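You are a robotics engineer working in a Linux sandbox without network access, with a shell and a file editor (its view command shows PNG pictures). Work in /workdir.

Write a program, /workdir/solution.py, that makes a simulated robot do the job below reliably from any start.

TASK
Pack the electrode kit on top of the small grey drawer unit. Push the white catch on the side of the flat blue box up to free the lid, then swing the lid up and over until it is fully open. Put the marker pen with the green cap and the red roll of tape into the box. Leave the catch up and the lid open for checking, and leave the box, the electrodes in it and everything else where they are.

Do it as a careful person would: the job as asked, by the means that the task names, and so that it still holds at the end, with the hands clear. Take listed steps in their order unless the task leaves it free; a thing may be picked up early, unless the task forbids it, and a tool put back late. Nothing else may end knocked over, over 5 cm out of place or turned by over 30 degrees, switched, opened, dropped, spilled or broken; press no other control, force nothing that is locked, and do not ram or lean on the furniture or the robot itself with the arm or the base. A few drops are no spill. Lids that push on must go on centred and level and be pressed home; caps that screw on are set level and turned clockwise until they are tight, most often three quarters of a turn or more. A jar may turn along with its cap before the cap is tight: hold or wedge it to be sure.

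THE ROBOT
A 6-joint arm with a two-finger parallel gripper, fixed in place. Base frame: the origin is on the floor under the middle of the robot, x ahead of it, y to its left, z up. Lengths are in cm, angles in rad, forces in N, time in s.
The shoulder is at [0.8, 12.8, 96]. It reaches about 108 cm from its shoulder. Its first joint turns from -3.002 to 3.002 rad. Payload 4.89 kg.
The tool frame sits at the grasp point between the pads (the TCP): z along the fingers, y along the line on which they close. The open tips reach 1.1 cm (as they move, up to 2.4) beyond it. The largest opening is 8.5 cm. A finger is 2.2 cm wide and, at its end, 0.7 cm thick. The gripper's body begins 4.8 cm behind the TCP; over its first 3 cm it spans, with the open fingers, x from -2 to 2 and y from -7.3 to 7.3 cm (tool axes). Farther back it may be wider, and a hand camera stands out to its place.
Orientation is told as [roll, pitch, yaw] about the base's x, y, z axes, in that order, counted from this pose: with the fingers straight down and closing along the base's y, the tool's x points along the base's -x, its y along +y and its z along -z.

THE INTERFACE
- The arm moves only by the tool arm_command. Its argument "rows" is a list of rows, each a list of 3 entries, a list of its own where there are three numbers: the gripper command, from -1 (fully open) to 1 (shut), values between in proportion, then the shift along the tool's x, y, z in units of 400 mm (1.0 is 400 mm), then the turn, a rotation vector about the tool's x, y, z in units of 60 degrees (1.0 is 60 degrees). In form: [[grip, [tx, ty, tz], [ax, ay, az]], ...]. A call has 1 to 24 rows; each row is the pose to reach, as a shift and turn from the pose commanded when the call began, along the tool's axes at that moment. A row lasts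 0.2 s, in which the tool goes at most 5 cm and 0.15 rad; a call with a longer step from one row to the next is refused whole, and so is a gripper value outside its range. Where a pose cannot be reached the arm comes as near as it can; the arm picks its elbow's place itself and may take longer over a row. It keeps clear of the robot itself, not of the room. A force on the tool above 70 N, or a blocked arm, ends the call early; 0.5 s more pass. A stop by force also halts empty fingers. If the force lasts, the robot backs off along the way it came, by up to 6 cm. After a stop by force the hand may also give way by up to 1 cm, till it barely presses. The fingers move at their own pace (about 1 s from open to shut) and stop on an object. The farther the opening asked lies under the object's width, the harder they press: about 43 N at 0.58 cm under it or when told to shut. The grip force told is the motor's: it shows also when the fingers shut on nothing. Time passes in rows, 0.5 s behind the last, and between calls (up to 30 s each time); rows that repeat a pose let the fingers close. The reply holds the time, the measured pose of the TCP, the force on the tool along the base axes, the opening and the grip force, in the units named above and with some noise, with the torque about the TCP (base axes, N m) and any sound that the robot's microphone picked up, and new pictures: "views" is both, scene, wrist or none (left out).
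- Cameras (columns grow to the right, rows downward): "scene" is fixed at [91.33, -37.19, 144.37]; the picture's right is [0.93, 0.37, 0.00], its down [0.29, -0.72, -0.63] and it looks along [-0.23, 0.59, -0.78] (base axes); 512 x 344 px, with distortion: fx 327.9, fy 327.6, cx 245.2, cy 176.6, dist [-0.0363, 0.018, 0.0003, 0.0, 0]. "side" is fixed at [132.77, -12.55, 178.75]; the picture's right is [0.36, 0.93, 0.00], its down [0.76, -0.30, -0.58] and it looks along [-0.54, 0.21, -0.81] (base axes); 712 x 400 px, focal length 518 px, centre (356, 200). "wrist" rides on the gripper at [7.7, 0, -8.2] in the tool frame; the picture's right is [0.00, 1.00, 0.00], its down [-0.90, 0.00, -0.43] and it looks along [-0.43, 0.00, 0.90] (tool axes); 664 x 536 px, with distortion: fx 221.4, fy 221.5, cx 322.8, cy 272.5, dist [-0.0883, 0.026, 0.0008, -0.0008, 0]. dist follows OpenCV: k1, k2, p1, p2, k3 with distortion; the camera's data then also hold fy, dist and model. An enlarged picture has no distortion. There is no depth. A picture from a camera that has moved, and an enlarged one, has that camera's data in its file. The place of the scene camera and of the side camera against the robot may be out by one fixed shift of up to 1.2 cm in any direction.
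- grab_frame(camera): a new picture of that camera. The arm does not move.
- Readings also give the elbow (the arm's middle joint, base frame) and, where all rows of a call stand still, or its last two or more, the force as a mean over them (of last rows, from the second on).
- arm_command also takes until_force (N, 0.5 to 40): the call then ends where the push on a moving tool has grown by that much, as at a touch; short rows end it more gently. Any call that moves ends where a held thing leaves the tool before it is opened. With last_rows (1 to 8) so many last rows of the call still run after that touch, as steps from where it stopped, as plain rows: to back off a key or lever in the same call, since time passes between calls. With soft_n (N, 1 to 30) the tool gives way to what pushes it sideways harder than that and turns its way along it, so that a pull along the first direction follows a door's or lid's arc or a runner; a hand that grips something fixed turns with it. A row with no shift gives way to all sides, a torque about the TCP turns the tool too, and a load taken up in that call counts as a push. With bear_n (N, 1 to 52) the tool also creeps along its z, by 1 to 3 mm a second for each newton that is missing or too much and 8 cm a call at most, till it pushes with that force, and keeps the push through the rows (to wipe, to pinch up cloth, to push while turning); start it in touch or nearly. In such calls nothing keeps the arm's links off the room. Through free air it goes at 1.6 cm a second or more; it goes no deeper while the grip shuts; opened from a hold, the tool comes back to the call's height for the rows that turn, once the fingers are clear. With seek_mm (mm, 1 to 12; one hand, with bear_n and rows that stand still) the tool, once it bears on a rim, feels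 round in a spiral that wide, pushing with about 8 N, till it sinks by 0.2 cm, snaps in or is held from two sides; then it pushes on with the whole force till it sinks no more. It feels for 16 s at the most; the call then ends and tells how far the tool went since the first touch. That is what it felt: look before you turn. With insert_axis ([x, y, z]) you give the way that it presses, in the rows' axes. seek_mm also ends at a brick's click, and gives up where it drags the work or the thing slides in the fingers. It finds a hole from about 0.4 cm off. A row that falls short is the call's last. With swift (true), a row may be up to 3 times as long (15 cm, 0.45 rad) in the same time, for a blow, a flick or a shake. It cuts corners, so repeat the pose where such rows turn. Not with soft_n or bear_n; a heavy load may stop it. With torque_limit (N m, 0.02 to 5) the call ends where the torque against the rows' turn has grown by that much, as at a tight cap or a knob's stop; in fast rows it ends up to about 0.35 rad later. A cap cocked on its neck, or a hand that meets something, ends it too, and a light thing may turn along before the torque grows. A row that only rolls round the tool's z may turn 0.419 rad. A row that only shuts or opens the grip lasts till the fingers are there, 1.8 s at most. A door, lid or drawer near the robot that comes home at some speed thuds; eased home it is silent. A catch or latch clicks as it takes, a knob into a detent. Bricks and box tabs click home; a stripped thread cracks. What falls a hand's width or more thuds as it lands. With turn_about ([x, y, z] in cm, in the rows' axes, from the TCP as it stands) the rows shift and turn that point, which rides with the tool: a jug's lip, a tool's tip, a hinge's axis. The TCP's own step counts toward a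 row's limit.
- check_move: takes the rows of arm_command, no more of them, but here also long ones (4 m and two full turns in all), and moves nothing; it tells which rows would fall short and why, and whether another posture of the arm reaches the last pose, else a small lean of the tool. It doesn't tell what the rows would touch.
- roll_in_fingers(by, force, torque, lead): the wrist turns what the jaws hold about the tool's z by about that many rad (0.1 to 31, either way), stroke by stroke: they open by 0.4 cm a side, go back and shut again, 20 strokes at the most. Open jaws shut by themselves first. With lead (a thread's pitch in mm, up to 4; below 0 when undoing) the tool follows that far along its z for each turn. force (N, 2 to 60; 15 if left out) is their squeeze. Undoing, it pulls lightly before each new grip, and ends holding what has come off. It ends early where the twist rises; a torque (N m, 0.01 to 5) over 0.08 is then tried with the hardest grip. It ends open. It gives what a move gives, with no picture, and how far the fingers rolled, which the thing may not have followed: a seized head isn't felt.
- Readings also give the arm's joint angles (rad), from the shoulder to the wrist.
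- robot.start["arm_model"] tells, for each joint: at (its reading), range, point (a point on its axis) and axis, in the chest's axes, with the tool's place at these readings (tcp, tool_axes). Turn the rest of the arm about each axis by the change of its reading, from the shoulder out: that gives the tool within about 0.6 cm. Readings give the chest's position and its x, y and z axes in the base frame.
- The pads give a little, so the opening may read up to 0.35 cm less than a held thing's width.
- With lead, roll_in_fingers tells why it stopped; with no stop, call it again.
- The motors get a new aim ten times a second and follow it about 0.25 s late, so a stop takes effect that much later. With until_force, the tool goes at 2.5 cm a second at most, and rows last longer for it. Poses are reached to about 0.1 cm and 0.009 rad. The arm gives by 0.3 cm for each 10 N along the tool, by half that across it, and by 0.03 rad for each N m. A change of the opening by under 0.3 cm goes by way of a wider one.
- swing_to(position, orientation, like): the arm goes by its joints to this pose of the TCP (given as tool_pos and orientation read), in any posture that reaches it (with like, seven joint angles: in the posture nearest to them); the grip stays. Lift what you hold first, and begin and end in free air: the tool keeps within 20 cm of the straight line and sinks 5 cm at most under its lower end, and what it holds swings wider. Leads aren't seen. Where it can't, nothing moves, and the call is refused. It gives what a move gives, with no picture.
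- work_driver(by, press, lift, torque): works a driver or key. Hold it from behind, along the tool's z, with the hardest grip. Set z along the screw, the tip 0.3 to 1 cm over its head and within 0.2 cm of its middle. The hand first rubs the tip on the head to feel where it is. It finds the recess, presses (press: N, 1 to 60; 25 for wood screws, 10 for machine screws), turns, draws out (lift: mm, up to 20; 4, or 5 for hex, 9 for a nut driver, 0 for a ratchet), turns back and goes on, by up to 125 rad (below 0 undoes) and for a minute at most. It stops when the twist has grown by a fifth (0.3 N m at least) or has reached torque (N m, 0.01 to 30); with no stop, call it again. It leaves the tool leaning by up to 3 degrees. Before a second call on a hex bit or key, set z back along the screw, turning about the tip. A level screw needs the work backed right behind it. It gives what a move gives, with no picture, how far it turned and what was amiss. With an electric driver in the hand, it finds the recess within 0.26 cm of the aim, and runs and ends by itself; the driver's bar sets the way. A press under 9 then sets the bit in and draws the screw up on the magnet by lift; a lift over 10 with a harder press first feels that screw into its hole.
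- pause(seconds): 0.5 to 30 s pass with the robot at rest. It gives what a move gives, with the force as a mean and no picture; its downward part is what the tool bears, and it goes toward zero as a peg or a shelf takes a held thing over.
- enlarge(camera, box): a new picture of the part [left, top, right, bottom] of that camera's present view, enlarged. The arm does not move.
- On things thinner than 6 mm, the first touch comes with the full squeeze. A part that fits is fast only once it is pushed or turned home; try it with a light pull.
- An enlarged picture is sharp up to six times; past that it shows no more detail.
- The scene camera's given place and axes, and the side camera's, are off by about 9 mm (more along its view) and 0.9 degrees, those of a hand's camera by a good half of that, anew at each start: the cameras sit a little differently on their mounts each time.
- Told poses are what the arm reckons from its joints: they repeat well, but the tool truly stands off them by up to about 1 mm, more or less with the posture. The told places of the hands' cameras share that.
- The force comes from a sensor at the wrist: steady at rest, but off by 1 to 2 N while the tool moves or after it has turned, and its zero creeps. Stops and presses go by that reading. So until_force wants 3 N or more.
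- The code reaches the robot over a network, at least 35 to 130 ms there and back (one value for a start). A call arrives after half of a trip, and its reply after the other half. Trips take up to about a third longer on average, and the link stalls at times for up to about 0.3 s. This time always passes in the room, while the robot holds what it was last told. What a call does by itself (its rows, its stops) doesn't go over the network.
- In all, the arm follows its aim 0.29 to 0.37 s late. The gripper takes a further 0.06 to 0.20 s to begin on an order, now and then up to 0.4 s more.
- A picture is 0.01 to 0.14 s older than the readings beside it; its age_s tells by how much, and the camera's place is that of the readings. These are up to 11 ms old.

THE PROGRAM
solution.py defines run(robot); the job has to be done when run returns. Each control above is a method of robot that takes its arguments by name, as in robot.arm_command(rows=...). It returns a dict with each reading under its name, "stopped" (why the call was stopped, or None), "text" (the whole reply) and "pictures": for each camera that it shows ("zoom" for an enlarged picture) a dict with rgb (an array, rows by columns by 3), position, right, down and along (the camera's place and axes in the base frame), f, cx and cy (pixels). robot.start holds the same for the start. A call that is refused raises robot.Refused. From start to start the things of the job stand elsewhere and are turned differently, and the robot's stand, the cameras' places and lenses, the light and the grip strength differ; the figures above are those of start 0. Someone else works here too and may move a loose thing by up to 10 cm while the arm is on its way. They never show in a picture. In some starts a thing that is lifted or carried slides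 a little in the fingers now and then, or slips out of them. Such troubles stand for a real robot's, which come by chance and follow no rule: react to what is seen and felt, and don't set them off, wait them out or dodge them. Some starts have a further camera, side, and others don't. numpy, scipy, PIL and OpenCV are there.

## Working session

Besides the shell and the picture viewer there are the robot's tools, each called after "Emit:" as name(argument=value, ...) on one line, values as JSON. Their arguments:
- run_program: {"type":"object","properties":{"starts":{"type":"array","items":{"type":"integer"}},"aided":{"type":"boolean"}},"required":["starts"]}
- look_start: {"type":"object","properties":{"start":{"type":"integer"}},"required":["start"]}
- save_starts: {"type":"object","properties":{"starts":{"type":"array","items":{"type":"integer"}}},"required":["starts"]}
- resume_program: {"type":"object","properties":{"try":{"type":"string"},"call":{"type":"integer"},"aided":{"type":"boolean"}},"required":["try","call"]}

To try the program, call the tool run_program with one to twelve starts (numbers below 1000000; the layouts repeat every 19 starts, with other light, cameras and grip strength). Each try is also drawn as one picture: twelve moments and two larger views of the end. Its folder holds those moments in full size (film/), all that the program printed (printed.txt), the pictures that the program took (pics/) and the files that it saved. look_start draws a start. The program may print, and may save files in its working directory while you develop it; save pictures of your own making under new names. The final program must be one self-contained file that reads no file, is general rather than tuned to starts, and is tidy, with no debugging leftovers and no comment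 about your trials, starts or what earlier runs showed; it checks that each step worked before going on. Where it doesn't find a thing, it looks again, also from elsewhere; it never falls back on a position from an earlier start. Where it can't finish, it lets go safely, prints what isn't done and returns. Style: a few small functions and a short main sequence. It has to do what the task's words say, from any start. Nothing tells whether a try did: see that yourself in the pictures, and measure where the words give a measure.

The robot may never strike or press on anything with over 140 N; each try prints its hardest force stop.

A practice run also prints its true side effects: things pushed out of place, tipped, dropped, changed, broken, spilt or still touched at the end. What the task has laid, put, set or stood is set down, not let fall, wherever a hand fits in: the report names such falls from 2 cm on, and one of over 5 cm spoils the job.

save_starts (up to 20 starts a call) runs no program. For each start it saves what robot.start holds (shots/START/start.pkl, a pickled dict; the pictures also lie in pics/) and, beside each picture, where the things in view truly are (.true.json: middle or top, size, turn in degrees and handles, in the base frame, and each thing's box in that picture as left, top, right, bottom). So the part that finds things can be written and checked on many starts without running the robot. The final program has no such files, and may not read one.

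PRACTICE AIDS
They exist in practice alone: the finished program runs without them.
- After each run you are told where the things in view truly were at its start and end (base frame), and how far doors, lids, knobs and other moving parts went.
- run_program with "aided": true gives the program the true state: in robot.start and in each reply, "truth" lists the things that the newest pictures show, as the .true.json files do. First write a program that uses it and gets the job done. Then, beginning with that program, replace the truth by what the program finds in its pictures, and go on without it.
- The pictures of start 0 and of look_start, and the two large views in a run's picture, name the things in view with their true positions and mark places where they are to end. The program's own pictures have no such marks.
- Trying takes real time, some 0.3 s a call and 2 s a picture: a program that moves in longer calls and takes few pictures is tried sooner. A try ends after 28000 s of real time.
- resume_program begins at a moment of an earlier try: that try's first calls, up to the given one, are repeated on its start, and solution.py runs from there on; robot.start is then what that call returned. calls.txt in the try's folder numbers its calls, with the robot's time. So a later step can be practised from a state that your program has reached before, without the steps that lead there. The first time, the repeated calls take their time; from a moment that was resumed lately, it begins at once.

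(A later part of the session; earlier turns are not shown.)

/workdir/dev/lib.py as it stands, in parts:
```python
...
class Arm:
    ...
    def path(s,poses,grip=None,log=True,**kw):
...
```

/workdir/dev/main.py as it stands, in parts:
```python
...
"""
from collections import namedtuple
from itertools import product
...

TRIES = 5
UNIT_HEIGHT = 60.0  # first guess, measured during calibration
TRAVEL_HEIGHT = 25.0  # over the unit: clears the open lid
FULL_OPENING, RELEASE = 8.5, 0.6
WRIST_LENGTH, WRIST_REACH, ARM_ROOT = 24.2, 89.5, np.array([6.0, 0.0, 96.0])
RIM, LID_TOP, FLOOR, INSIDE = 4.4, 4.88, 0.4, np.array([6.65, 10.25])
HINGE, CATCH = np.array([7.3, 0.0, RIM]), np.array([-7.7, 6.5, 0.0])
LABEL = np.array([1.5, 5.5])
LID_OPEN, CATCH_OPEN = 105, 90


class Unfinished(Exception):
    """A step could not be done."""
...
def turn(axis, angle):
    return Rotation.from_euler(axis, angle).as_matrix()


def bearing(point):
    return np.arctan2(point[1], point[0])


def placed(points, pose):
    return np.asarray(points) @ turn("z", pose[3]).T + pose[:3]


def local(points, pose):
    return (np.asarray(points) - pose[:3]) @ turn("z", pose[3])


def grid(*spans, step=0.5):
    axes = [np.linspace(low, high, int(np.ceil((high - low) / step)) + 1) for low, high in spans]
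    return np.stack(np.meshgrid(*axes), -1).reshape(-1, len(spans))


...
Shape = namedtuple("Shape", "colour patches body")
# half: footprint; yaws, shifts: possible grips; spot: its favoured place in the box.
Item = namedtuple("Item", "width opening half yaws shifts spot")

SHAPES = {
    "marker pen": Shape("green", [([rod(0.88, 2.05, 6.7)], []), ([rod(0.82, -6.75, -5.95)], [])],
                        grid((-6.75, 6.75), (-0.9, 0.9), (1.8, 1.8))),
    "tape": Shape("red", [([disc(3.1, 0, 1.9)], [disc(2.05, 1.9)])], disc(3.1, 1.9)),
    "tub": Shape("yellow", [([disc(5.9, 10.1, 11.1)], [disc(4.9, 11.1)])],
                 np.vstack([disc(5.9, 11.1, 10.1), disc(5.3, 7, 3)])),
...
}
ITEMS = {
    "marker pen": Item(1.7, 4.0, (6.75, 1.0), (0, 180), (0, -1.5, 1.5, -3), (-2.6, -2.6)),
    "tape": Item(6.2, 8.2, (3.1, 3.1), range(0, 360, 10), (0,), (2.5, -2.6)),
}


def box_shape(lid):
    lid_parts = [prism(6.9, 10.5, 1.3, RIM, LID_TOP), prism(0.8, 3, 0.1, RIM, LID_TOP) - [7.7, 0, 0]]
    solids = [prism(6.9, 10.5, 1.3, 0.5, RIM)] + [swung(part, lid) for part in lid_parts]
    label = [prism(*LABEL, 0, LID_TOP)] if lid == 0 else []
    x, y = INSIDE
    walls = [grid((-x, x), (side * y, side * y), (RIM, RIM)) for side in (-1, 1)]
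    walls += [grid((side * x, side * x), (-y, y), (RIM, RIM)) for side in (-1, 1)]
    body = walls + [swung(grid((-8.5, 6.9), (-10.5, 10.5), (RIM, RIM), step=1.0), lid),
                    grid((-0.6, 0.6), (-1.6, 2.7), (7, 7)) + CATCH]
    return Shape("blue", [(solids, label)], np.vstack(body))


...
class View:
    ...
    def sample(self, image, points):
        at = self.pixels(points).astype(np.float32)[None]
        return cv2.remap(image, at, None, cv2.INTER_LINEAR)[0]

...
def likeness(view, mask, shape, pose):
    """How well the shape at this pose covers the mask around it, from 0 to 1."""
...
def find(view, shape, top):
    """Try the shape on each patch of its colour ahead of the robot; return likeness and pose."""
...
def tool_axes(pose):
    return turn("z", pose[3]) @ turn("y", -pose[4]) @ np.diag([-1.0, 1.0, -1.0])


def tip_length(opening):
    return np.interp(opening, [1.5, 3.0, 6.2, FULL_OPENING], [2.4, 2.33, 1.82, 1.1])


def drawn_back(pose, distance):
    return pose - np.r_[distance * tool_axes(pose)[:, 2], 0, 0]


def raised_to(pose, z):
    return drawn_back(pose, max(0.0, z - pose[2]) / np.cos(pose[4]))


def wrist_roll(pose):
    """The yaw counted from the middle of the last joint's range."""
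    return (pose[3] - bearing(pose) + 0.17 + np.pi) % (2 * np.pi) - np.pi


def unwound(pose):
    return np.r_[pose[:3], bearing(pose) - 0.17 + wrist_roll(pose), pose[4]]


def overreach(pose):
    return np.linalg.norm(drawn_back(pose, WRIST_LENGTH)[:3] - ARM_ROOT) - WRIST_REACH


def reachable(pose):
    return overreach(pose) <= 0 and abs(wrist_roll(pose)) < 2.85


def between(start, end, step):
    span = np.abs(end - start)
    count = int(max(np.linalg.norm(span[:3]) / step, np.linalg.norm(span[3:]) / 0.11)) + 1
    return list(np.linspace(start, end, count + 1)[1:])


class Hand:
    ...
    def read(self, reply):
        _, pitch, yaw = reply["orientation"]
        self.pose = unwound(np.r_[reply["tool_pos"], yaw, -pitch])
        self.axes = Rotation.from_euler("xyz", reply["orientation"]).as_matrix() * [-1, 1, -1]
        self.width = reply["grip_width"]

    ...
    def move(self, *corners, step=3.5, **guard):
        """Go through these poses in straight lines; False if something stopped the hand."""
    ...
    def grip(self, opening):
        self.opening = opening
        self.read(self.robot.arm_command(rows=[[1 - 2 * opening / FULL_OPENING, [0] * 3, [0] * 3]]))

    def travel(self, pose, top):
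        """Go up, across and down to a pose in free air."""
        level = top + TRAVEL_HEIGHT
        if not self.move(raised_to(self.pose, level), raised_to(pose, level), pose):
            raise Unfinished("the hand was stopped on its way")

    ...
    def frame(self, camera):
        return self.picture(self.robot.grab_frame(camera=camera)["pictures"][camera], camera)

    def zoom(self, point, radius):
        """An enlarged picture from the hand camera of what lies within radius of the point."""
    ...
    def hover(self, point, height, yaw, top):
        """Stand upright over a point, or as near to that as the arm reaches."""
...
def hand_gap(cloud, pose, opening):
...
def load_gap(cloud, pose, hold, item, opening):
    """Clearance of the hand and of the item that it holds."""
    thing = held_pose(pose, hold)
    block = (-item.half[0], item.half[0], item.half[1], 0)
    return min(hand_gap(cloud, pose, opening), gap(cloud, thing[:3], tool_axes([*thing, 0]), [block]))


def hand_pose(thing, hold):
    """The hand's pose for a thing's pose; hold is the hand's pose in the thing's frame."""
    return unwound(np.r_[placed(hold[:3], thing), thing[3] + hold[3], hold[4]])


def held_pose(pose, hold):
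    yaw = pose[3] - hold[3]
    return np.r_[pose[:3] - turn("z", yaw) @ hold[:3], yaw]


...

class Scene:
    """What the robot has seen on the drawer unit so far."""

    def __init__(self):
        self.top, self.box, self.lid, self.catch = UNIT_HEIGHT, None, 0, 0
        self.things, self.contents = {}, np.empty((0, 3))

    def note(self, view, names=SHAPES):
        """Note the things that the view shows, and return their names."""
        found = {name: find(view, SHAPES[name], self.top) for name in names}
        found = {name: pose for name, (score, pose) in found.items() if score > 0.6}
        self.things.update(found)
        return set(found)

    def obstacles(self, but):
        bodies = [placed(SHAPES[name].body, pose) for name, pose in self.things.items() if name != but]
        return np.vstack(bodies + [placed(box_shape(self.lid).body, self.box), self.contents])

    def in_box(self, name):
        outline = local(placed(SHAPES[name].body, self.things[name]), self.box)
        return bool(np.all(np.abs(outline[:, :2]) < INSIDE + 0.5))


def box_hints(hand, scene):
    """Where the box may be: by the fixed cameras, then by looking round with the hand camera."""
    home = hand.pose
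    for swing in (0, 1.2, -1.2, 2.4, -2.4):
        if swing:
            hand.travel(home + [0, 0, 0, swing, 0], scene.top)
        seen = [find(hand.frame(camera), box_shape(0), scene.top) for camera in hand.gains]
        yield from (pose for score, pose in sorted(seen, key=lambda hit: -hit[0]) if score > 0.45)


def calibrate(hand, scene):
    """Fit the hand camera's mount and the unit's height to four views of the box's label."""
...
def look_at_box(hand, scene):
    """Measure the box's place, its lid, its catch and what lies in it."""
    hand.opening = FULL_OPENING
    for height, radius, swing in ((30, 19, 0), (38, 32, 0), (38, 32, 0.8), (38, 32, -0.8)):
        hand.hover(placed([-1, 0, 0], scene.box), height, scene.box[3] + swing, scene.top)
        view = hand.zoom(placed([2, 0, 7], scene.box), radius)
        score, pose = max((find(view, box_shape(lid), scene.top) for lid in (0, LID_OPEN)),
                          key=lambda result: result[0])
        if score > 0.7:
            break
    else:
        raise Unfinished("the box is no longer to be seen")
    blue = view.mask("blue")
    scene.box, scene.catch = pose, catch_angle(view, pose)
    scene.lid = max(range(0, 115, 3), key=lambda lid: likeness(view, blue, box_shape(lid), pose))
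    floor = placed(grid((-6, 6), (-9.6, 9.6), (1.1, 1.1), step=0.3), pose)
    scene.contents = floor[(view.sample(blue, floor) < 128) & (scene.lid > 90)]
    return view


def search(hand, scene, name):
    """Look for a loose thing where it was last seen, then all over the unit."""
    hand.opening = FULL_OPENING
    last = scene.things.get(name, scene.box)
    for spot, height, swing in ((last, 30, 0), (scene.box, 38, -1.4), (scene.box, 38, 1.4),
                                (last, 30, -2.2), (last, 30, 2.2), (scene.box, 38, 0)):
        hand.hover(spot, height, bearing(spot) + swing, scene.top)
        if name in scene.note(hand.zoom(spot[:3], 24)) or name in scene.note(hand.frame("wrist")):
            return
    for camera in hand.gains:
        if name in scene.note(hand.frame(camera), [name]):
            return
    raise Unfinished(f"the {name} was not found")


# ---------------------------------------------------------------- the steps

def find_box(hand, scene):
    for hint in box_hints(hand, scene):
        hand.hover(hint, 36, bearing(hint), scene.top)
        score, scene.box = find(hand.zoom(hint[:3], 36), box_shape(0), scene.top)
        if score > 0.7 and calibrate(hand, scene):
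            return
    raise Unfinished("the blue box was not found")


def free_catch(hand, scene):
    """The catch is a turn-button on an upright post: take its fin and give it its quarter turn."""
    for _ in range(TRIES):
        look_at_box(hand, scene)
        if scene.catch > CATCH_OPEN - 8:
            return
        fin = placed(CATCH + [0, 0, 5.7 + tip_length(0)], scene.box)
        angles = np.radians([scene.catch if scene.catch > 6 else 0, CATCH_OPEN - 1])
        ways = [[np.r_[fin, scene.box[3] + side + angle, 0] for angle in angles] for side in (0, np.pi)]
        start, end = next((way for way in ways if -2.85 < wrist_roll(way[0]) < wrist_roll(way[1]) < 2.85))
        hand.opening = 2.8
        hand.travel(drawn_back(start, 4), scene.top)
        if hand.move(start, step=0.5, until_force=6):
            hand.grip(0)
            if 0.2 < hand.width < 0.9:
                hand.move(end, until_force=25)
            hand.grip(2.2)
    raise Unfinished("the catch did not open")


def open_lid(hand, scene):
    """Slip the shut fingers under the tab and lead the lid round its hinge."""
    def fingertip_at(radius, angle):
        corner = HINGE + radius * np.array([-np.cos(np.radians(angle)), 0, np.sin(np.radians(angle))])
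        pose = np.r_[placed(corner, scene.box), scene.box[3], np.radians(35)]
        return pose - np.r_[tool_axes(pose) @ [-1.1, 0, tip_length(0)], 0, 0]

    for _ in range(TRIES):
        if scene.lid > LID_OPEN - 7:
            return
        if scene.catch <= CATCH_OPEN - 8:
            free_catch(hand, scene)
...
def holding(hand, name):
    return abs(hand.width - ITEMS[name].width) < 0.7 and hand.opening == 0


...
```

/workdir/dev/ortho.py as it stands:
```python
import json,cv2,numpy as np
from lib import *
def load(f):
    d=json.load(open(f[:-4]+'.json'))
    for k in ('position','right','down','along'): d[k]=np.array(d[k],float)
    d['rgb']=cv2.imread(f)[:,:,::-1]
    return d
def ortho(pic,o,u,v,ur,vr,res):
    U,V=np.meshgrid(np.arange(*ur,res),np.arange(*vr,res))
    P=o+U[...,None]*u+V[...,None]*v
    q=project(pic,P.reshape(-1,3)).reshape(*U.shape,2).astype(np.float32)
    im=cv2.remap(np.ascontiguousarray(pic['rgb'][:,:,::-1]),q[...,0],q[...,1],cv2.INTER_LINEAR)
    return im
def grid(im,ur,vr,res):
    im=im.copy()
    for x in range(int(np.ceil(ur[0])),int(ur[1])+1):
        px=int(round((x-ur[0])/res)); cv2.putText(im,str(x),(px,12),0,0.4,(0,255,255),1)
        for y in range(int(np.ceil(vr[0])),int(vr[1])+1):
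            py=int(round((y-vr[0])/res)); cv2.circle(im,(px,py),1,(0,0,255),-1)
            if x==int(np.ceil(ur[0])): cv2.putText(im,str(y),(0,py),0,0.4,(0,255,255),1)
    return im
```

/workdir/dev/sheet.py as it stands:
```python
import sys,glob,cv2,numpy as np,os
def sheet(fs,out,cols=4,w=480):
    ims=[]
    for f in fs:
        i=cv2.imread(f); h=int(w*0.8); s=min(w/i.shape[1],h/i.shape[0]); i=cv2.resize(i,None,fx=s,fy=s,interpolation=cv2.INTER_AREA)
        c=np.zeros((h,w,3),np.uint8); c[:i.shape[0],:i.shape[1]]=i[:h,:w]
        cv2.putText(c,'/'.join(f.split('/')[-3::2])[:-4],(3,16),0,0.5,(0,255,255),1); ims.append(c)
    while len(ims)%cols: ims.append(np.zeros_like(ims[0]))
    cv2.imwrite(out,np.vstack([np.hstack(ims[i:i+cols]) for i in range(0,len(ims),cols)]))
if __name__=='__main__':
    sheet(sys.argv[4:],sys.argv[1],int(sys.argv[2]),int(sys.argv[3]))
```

```bash
cd /workdir/dev && python3 - <<'EOF'
import pickle,json,glob,numpy as np
for n in range(19):
    d=f'../shots/{n}'
    T={t['name']:t for f in glob.glob(d+'/pics/*.true.json') for t in json.load(open(f))['things']}
    def s(k):
        t=T.get(k); 
        return '-' if t is None else f"{t['centre'][0]:.0f},{t['centre'][1]:.0f}"+(f"/{t['yaw']:.0f}" if 'yaw' in t else '')
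    print(n,*[f"{k.split()[-1]}={s(k)}" for k in ('electrode box','marker pen','insulating tape','washing soda tub','stapler','top drawer unit drawer','letter tray')])
EOF
```

```text
0 box=86,20/152 pen=78,-3/-56 tape=87,-11/-151 tub=- stapler=- drawer=- tray=-
1 box=81,10/69 pen=77,-11/135 tape=85,-21/30 tub=- stapler=- drawer=- tray=-
2 box=71,7/135 pen=65,-3/136 tape=72,-15/-133 tub=- stapler=- drawer=- tray=-
3 box=76,24/47 pen=59,7/-45 tape=97,9/153 tub=- stapler=- drawer=- tray=-
4 box=83,8/139 pen=77,-4/-56 tape=90,-15/108 tub=- stapler=- drawer=- tray=-
5 box=87,11/135 pen=77,-0/-17 tape=84,-10/-161 tub=- stapler=- drawer=- tray=-
6 box=78,11/131 pen=68,-5/128 tape=82,-15/-46 tub=- stapler=- drawer=- tray=-
7 box=82,15/160 pen=62,4/104 tape=92,-12/2 tub=- stapler=- drawer=- tray=-
8 box=85,26/47 pen=68,13/73 tape=83,-12/-37 tub=- stapler=- drawer=- tray=-
9 box=82,12/130 pen=71,3/-68 tape=90,-16/143 tub=- stapler=- drawer=- tray=-
10 box=57,-55/45 pen=48,-37/-84 tape=48,-80/152 tub=- stapler=- drawer=- tray=-
11 box=85,13/142 pen=76,-1/-33 tape=90,-15/-39 tub=- stapler=- drawer=- tray=-
12 box=83,18/51 pen=73,3/167 tape=86,-12/7 tub=- stapler=- drawer=- tray=-
13 box=82,15/46 pen=77,-9/136 tape=84,-19/71 tub=- stapler=- drawer=- tray=-
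14 box=86,23/37 pen=84,-11/135 tape=92,-7/175 tub=- stapler=- drawer=- tray=-
15 box=77,18/127 pen=75,-1/-50 tape=85,-12/-12 tub=- stapler=- drawer=- tray=-
16 box=77,14/135 pen=65,6/-38 tape=85,-10/50 tub=- stapler=- drawer=- tray=-
17 box=82,12/135 pen=73,3/146 tape=88,-15/-7 tub=- stapler=- drawer=- tray=-
18 box=77,13/33 pen=67,-2/131 tape=83,-15/-31 tub=- stapler=- drawer=- tray=-
```

```bash
cd /workdir/dev && cat > t_hold.py <<'EOF'
from main import *
import main
sc=Scene(); sc.top=60; sc.box=np.r_[76.7,22.8,60,np.radians(318)]; sc.lid=105
sc.things={'tape':np.r_[97.4,8.6,60,0],'tub':np.r_[90.4,-0.1,60,0],'stapler':np.r_[97.4,23.9,60,np.radians(45)]}
item=ITEMS['tape']; cloud=sc.obstacles('tape')
for lean in (0,5,10,15,20,30,-5,-10,-15,-20,-30):
    line=f'{lean:4d}'
    for yaw in range(0,360,10):
        tips = np.r_[0, 0, 0.3 + 1.1 * abs(np.sin(np.radians(lean))), np.radians([yaw, lean])]
        hold = drawn_back(tips, tip_length(item.width)); pose=hand_pose(sc.things['tape'],hold)
        g=hand_gap(cloud,pose,7.4)
        if overreach(pose)<2 and g>0: line+=f' {yaw}:{overreach(pose):.1f}/{g:.1f}'+('' if abs(wrist_roll(pose))<2.85 else 'R')
    print(line)
EOF
python3 t_hold.py; cd ..; python3 dev/sheet.py v/a.png 4 450 $(ls runs/009_start3/pics/*.png | tail -n 12)
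```

```text
   0
   5
  10 290:1.8/0.4
  15
  20
  30
  -5
 -10 110:1.8/0.4
 -15 110:1.4/0.9 120:0.3/0.1
 -20 110:1.1/1.3 120:-0.4/0.5
 -30
```

View /workdir/v/a.png

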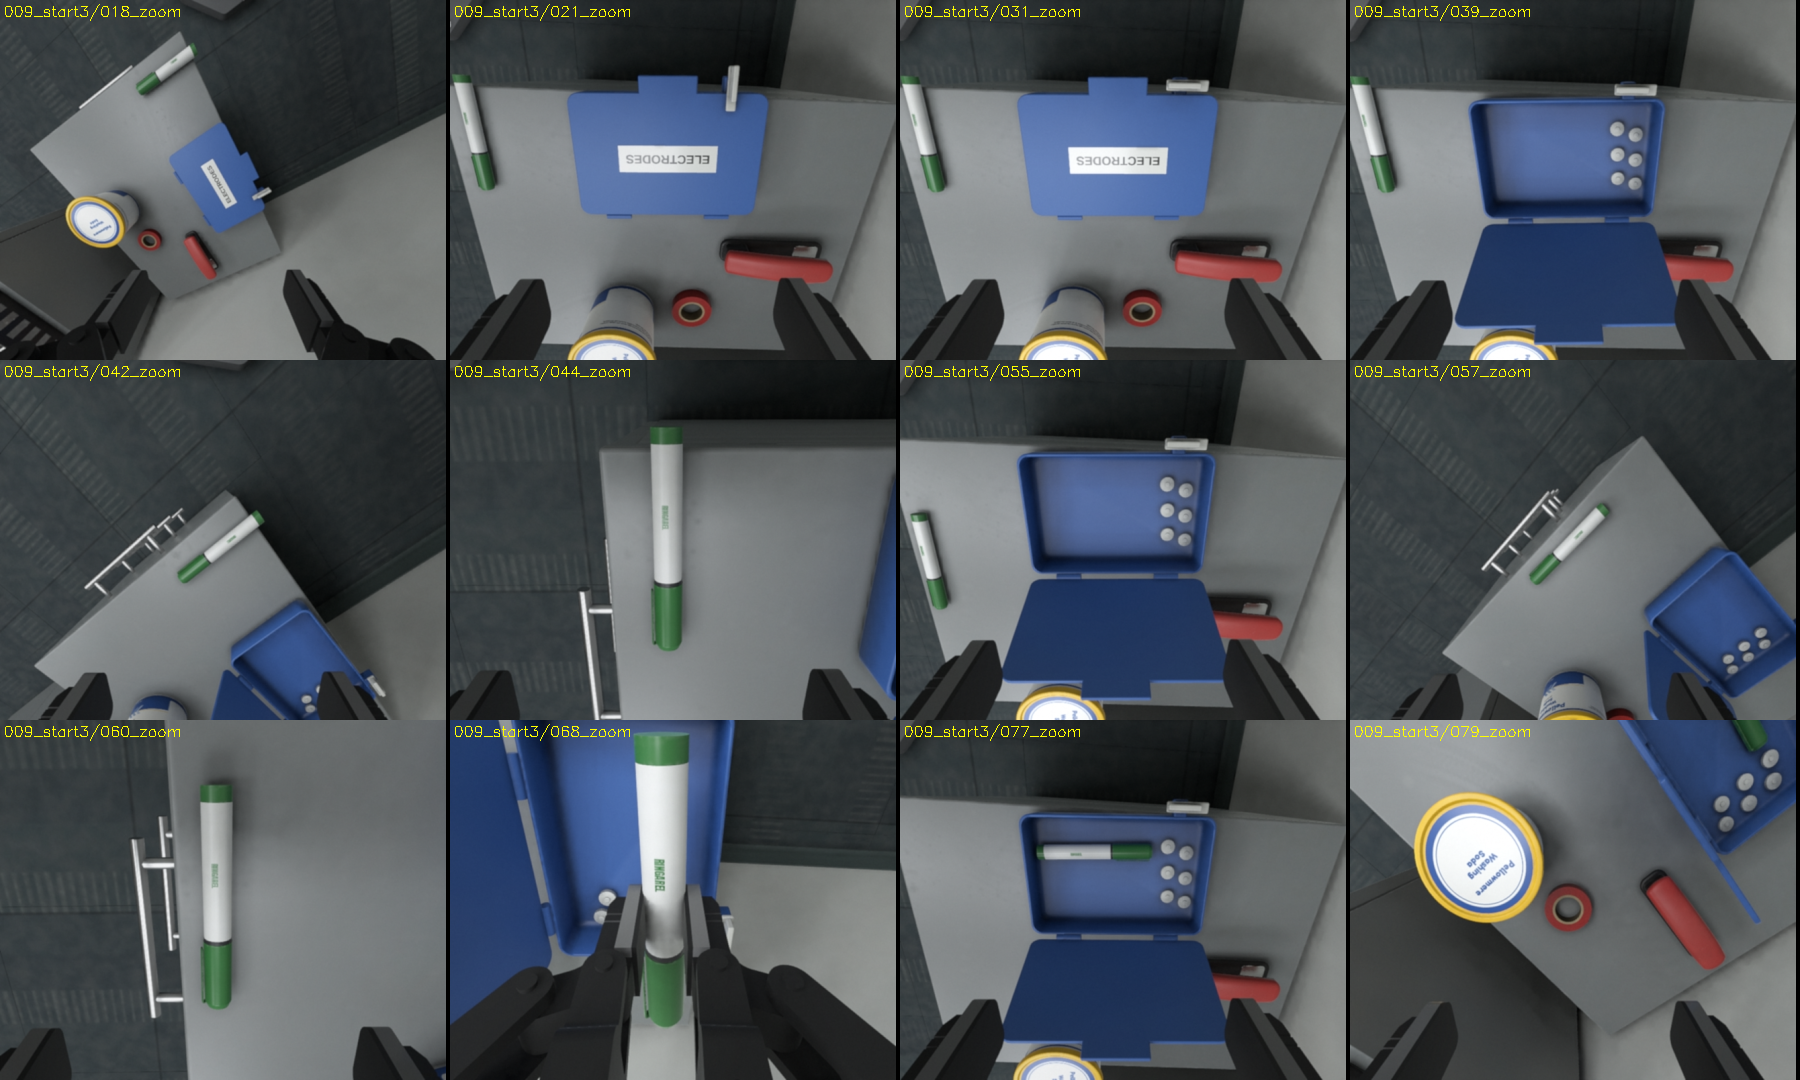

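```bash
cd /workdir && sed -n '/^def load_gap/,$p' dev/main.py | head -5; python3 - <<'EOF'
import numpy as np,json,glob,cv2,sys
sys.path.insert(0,'dev')
import ortho
fs=sorted(glob.glob('runs/009_start0/pics/*.png')); print(fs[-6:])
EOF
python3 dev/sheet.py v/a.png 3 600 $(ls runs/009_start0/pics/*.png | tail -n 6)
```

```text
def load_gap(cloud, pose, hold, item, opening):
    """Clearance of the hand and of the item that it holds."""
    thing = held_pose(pose, hold)
    block = (-item.half[0], item.half[0], item.half[1], 0)
    return min(hand_gap(cloud, pose, opening), gap(cloud, thing[:3], tool_axes([*thing, 0]), [block]))
['runs/009_start0/pics/052_zoom.png', 'runs/009_start0/pics/062_zoom.png', 'runs/009_start0/pics/064_zoom.png', 'runs/009_start0/pics/067_zoom.png', 'runs/009_start0/pics/075_zoom.png', 'runs/009_start0/pics/083_zoom.png']
```

View /workdir/v/a.png

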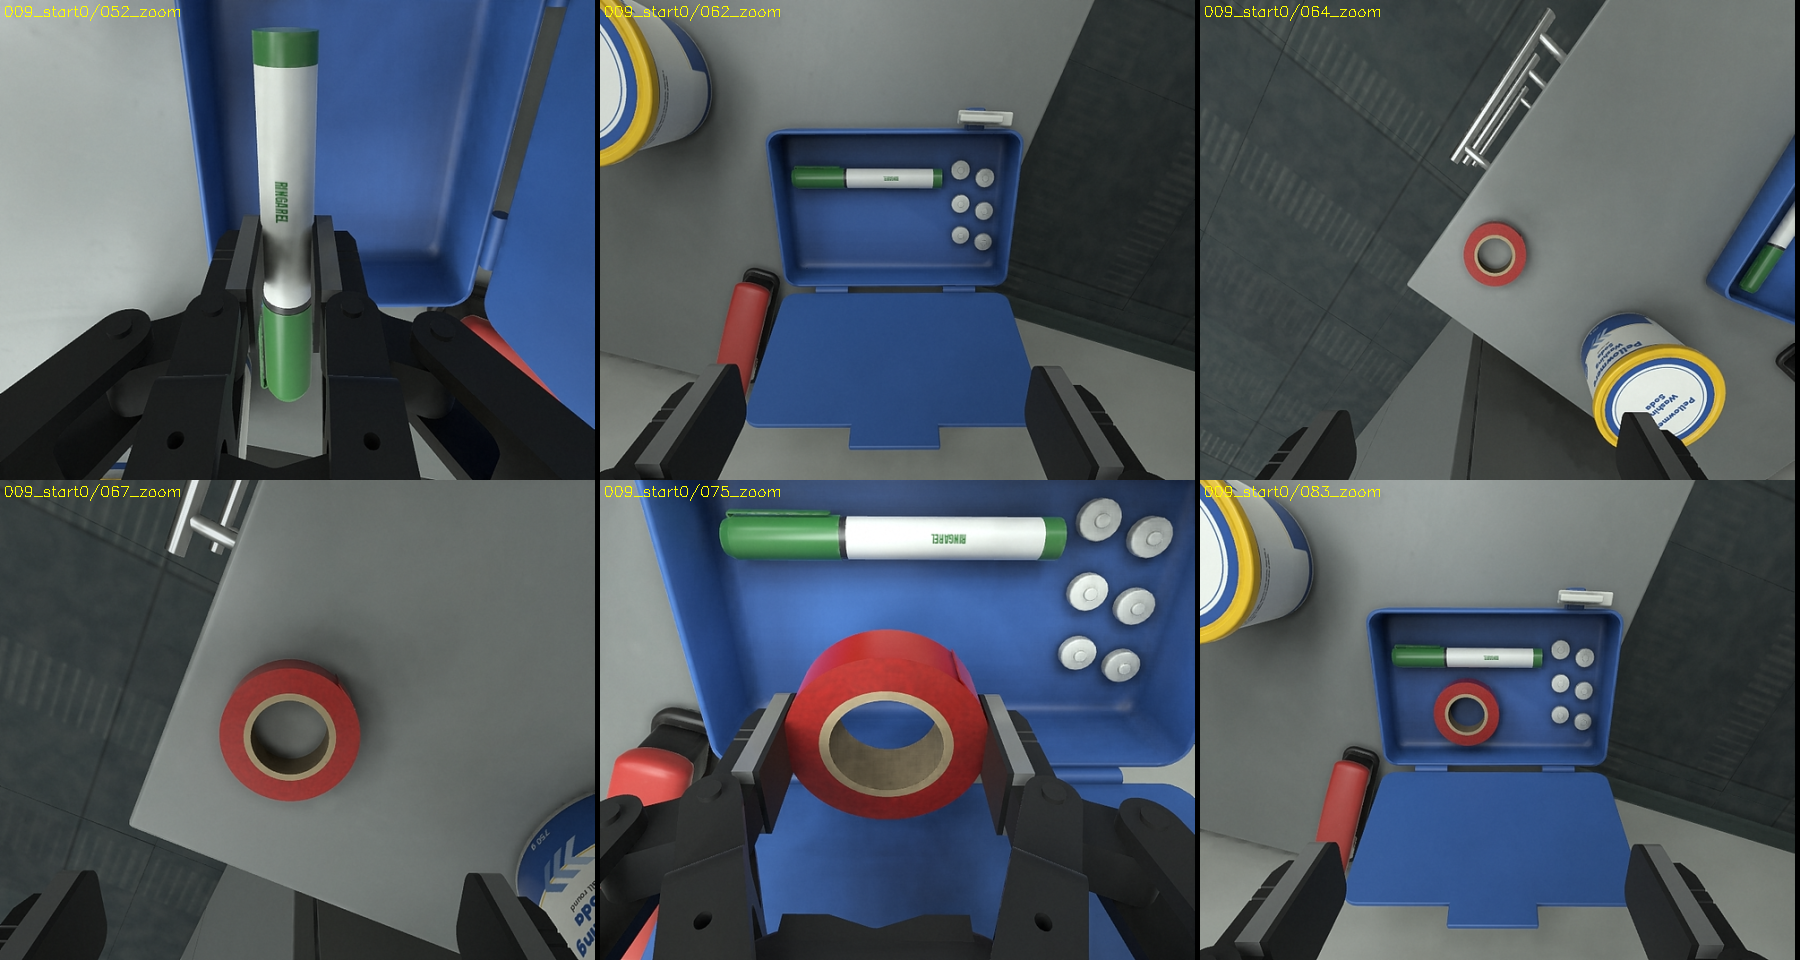

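```bash
cd /workdir && cp dev/main.py dev/main_v1.py && python3 - <<'EOF'
s=open('dev/main.py').read()
s=s.replace('FULL_OPENING, RELEASE = 8.5, 0.6\n','FULL_OPENING, PLAY, RELEASE = 8.5, 1.6, 0.6\n')
s=s.replace('24.2, 89.5,','24.2, 90.6,')
s=s.replace('TRIES = 5','TRIES = 8')
old=s[s.index('# half: footprint'):s.index('SHAPES = {')]
s=s.replace(old,'''# half: footprint; yaws: of the hand on it; grips: (x, y, width); spot: its place in the box.
Item = namedtuple("Item", "half round yaws grips spot")

''')
old=s[s.index('ITEMS = {'):s.index('def box_shape')]
s=s.replace(old,'''ITEMS = {
    "marker pen": Item((6.75, 1.0), False, (0, 180), [(x, 0, 1.7) for x in (0, -1.5, 1.5, -3, 3)],
                       (-2.6, -2.6)),
    "tape": Item((3.1, 3.1), True, range(0, 360, 10), [(0, 0, 6.2), (0, 2.3, 1.7), (0, -2.3, 1.7)],
                 (2.5, -2.6)),
}


''')
s=s.replace('''    def travel(self, pose, top):''','''    def holding(self):
        return self.opening == 0 and self.width > 0.9

    def travel(self, pose, top):''')
old=s[s.index('class Scene:'):s.index('def box_hints')]
s=s.replace(old,'''class Scene:
    """What the robot has seen on the drawer unit so far."""

    def __init__(self):
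        self.top, self.box, self.lid, self.catch = UNIT_HEIGHT, None, 0, 0
        self.things, self.packed, self.contents = {}, dict.fromkeys(ITEMS, False), np.empty((0, 3))

    def note(self, view, names=SHAPES):
        """Note the things that the view shows, and return their names."""
        found = {name: find(view, SHAPES[name], self.top) for name in names}
        found = {name: pose for name, (score, pose) in found.items() if score > 0.55}
        self.things.update(found)
        for name in found.keys() & ITEMS.keys():
            outline = local(placed(SHAPES[name].body, found[name]), self.box)
            self.packed[name] = bool(np.all(np.abs(outline[:, :2]) < INSIDE + 0.5))
        return set(found)

    def obstacles(self, but):
        bodies = [placed(SHAPES[name].body, pose) for name, pose in self.things.items() if name != but]
        return np.vstack(bodies + [placed(box_shape(self.lid).body, self.box), self.contents])

    def undone(self):
        done = {"catch": self.catch > CATCH_OPEN - 14, "lid": self.lid > LID_OPEN - 8, **self.packed}
        return [part for part in done if not done[part]]


''')
s=s.replace('''    scene.contents = floor[(view.sample(blue, floor) < 128) & (scene.lid > 90)]
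    return view
''','''    scene.contents = floor[(view.sample(blue, floor) < 128) & (scene.lid > 90)]
    scene.note(view, ITEMS)
''')
old=s[s.index('def find_box'):]
new='''def find_box(hand, scene):
    for hint in box_hints(hand, scene):
        hand.hover(hint, 36, bearing(hint), scene.top)
        score, scene.box = find(hand.zoom(hint[:3], 36), box_shape(0), scene.top)
        if score > 0.7 and calibrate(hand, scene):
            hand.hover(scene.box, 38, bearing(scene.box), scene.top)
            return scene.note(hand.zoom(scene.box[:3], 45))
    raise Unfinished("the blue box was not found")


def free_catch(hand, scene):
    """The catch is a turn-button on an upright post: take its fin and give it its quarter turn."""
    fin = placed(CATCH + [0, 0, 5.7 + tip_length(0)], scene.box)
    angle = np.radians(scene.catch if scene.catch > 6 else 0)
    swing = np.r_[0, 0, 0, np.radians(CATCH_OPEN - 1) - angle, 0]
    start = min((np.r_[fin, scene.box[3] + angle + side, 0] for side in (0, np.pi)),
                key=lambda pose: abs(wrist_roll(pose + swing / 2) - 0.8))
    hand.opening = 2.8
    hand.travel(drawn_back(start, 4), scene.top)
    if hand.move(start, step=0.5, until_force=6):
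        hand.grip(0)
        if 0.2 < hand.width < 0.9:
            hand.move(start + swing, until_force=25)
        hand.grip(2.2)


def open_lid(hand, scene):
    """Slip the shut fingers under the tab and lead the lid round its hinge."""
    def fingertip_at(radius, angle):
        corner = HINGE + radius * np.array([-np.cos(np.radians(angle)), 0, np.sin(np.radians(angle))])
        pose = np.r_[placed(corner, scene.box), scene.box[3], np.radians(35)]
        return pose - np.r_[tool_axes(pose) @ [-1.1, 0, tip_length(0)], 0, 0]

    angles = np.linspace(-7.5, LID_OPEN - 3, 24)
    radii = np.interp(angles, [-7.5, 0, 30, 60], [15.0, 14.7, 14.4, 13.2])
    under_tab, *arc = map(fingertip_at, radii, angles)
    hand.opening = 0
    hand.travel(drawn_back(under_tab, 4.5), scene.top)
    if hand.move(under_tab, step=0.5, until_force=5):
        hand.move(*arc, step=1.5, until_force=12)


def choose_hold(scene, name):
    """The reachable grip with the most room, near upright, with the wrist toward the box."""
    item, thing, options = ITEMS[name], scene.things[name], []
    for (x, y, width), yaw, lean in product(item.grips, np.radians(item.yaws), LEANS):
        tips = np.r_[turn("z", yaw) @ [x, y, 0.3 + 1.1 * abs(np.sin(lean))], yaw, lean]
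        hold = drawn_back(tips, tip_length(width))
        pose = hand_pose(thing, hold)
        if reachable(pose) and reachable(drawn_back(pose, TRAVEL_HEIGHT)):
            wrist = np.linalg.norm(drawn_back(pose, WRIST_LENGTH)[:2] - scene.box[:2])
            cost = 2.5 * abs(lean - 0.03) + 0.4 * np.hypot(x, y) + 0.1 * abs(wrist_roll(pose))
            options.append((cost + 0.05 * wrist, (hold, width)))
    cloud = scene.obstacles(name)
    return roomiest(options, lambda hold, width: hand_gap(cloud, hand_pose(thing, hold), width + PLAY), 1.5)


def pick(hand, scene, name):
    """Take the thing after a last close look; return how it is held, or None."""
    choice, planned = choose_hold(scene, name), scene.things[name]
    if choice is None:
        return None
    hold, width = choice
    hand.opening = FULL_OPENING
    hand.travel(drawn_back(hand_pose(planned, hold), 12), scene.top)
    if name not in scene.note(hand.zoom(planned[:3], 11), [name]):
        return None
    if ITEMS[name].round:
        scene.things[name][3] = planned[3]
    pose = hand_pose(scene.things[name], hold)
    if np.any(np.abs(pose - hand_pose(planned, hold)) > [2, 2, 2, 0.3, 1]) \\
            or hand_gap(scene.obstacles(name), pose, width + PLAY) < 0.1:
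        return None
    hand.grip(width + PLAY)
    if hand.move(drawn_back(pose, 6)) and hand.move(pose, step=0.5, until_force=6):
        hand.grip(0)
        if abs(hand.width - width) < 0.5:
            return hold
        hand.grip(width + PLAY)
    return None


def choose_spot(hand, scene, name, hold):
    """A hand pose that lays the held thing on free floor in the box, near its favoured place."""
    item, cloud, options = ITEMS[name], scene.obstacles(name), []
    yaws = np.radians(range(0, 360, 30)) - hold[3] if item.round else np.radians([90, -90])
    for (x, y), yaw in product(item.spot + grid((-6, 6), (-4, 4)), yaws):
        spot = np.array([x, y, FLOOR, yaw])
        if np.all(np.abs(placed(SHAPES[name].body, spot)[:, :2]) < INSIDE):
            pose = hand_pose(np.r_[placed(spot[:3], scene.box), scene.box[3] + yaw], hold)
            cost = 0.2 * np.hypot(x - item.spot[0], y - item.spot[1]) + 0.05 * abs(pose[3] - hand.pose[3])
            options += [(cost, (pose,))] if reachable(pose) else []
    choice = roomiest(options, lambda pose: load_gap(cloud, pose, hold, item, hand.width + RELEASE), 0.4)
    return choice and choice[0]


def carry(hand, scene, name, hold, goal):
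    """Bring the thing over the goal, no higher than it takes to clear what stands between."""
    item, cloud = ITEMS[name], scene.obstacles(name)
    for height in (6, 8.5, 13, 17, TRAVEL_HEIGHT - 2):
        start, end = (raised_to(pose, scene.top + hold[2] + height) for pose in (hand.pose, goal))
        if all(load_gap(cloud, pose, hold, item, hand.width) > 1.2
               for pose in between(unwound(start), unwound(end), 1.0)[2:-2]):
            break
    return hand.move(start, end, step=2.0) and hand.holding()


def measure_hold(hand, name, hold):
    """Correct the hold by how far the thing has slid between the fingers."""
    expected = held_pose(hand.pose, hold)
    along = np.r_[np.cos(hand.pose[3]), np.sin(hand.pose[3]), 0, 0]
    view = hand.zoom(expected[:3], 8)
    mask = view.mask(SHAPES[name].colour)
    score, slide = max((likeness(view, mask, SHAPES[name], expected + slide * along), slide)
                       for slide in np.arange(-6, 6, 0.1))
    return hold - np.r_[slide * along[:3] @ turn("z", expected[3]), 0, 0] if score > 0.2 else hold


def set_down(hand, pose):
    """Lower what is held until it rests; False if it meets something well above the pose."""
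    if hand.move(drawn_back(pose, 1.2), step=0.5, until_force=4):
        hand.move(drawn_back(pose, -0.5), step=0.15, until_force=4)
    return hand.pose[2] < pose[2] + 1.8


def put_in_box(hand, scene, name, hold):
    """Lay the held thing in the box; if there is no way in, lay it back where it was."""
    origin = hand.pose
    goal = choose_spot(hand, scene, name, hold)
    if goal is not None and carry(hand, scene, name, hold, goal):
        for _ in range(3):
            hold = measure_hold(hand, name, hold)
            goal = choose_spot(hand, scene, name, hold)
            if goal is None or not carry(hand, scene, name, hold, goal):
                break
            if set_down(hand, goal) or not hand.holding():
                return
            hand.move(raised_to(hand.pose, goal[2] + 6))
    if hand.holding() and carry(hand, scene, name, hold, origin):
        set_down(hand, origin)


def pack(hand, scene, name):
    if search(hand, scene, name) and not scene.packed[name]:
        hold = pick(hand, scene, name)
        if hold is not None:
            put_in_box(hand, scene, name, hold)
            scene.things[name] = np.r_[held_pose(hand.pose, hold)[:2], scene.top, 0]
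            hand.grip(hand.width + RELEASE)


def let_go(hand, scene):
    """Set down whatever is still held, and take the hand up and clear."""
    if hand.holding():
        hand.move(np.r_[hand.pose[:2], scene.top + 1.5, hand.pose[3:]], step=0.5, until_force=4)
        hand.grip(hand.width + RELEASE)
    hand.move(raised_to(hand.pose, scene.top + TRAVEL_HEIGHT))


def do_job(hand, scene):
    """Look, do the first thing that is still undone, and look again."""
    tries = Counter()
    find_box(hand, scene)
    while True:
        look_at_box(hand, scene)
        waiting = [part for part in scene.undone() if tries[part] < TRIES or part not in ITEMS]
        if not waiting or tries[waiting[0]] == TRIES:
            return
        tries[waiting[0]] += 1
        if waiting[0] == "catch":
            free_catch(hand, scene)
        elif waiting[0] == "lid":
            open_lid(hand, scene)
        else:
            pack(hand, scene, waiting[0])
        let_go(hand, scene)


def run(robot):
    hand, scene = Hand(robot), Scene()
    try:
        do_job(hand, scene)
    except (Unfinished, robot.Refused) as trouble:
        print(f"Stopped: {trouble}.")
        let_go(hand, scene)
    for part in scene.undone():
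        print(f"Not done: the {part} is not {'in the box' if part in ITEMS else 'open'}.")
    if not scene.undone():
        print("Done: the catch and the lid are open, and the marker pen and the tape are in the box.")
'''
s=s.replace(old,new)
s=s.replace('from collections import namedtuple','from collections import Counter, namedtuple')
s=s.replace('LID_OPEN, CATCH_OPEN = 105, 90\n','LID_OPEN, CATCH_OPEN = 105, 90\nLEANS = np.radians([0, 7, -7, 14, -14, 21, -21, 30])\n')
s=s.replace('''def hand_pose(thing, hold):''','''def roomiest(options, room_of, enough):
    """The best of (cost, choice) pairs: room counts up to what is enough. None if none has room."""
    best_score, best = -np.inf, None
    for cost, choice in sorted(options, key=lambda option: option[0]):
        if 2 * enough - cost < best_score:
            break
        room = min(room_of(*choice), enough)
        if room > 0.15 and 2 * room - cost > best_score:
            best_score, best = 2 * room - cost, choice
    return best


def hand_pose(thing, hold):''')
old=s[s.index('        if name in scene.note(hand.zoom(spot[:3], 24))'):s.index('# ---------------------------------------------------------------- the steps')]
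s=s.replace(old,'''        if name in scene.note(hand.zoom(spot[:3], 24)) or name in scene.note(hand.frame("wrist")):
            return True
    return any(scene.note(hand.frame(camera), [name]) for camera in hand.gains)


''')
open('dev/main.py','w').write(s)
EOF
cat dev/main.py dev/shim.py > solution.py; python3 -c "import solution"
```

```text
(no output)
```

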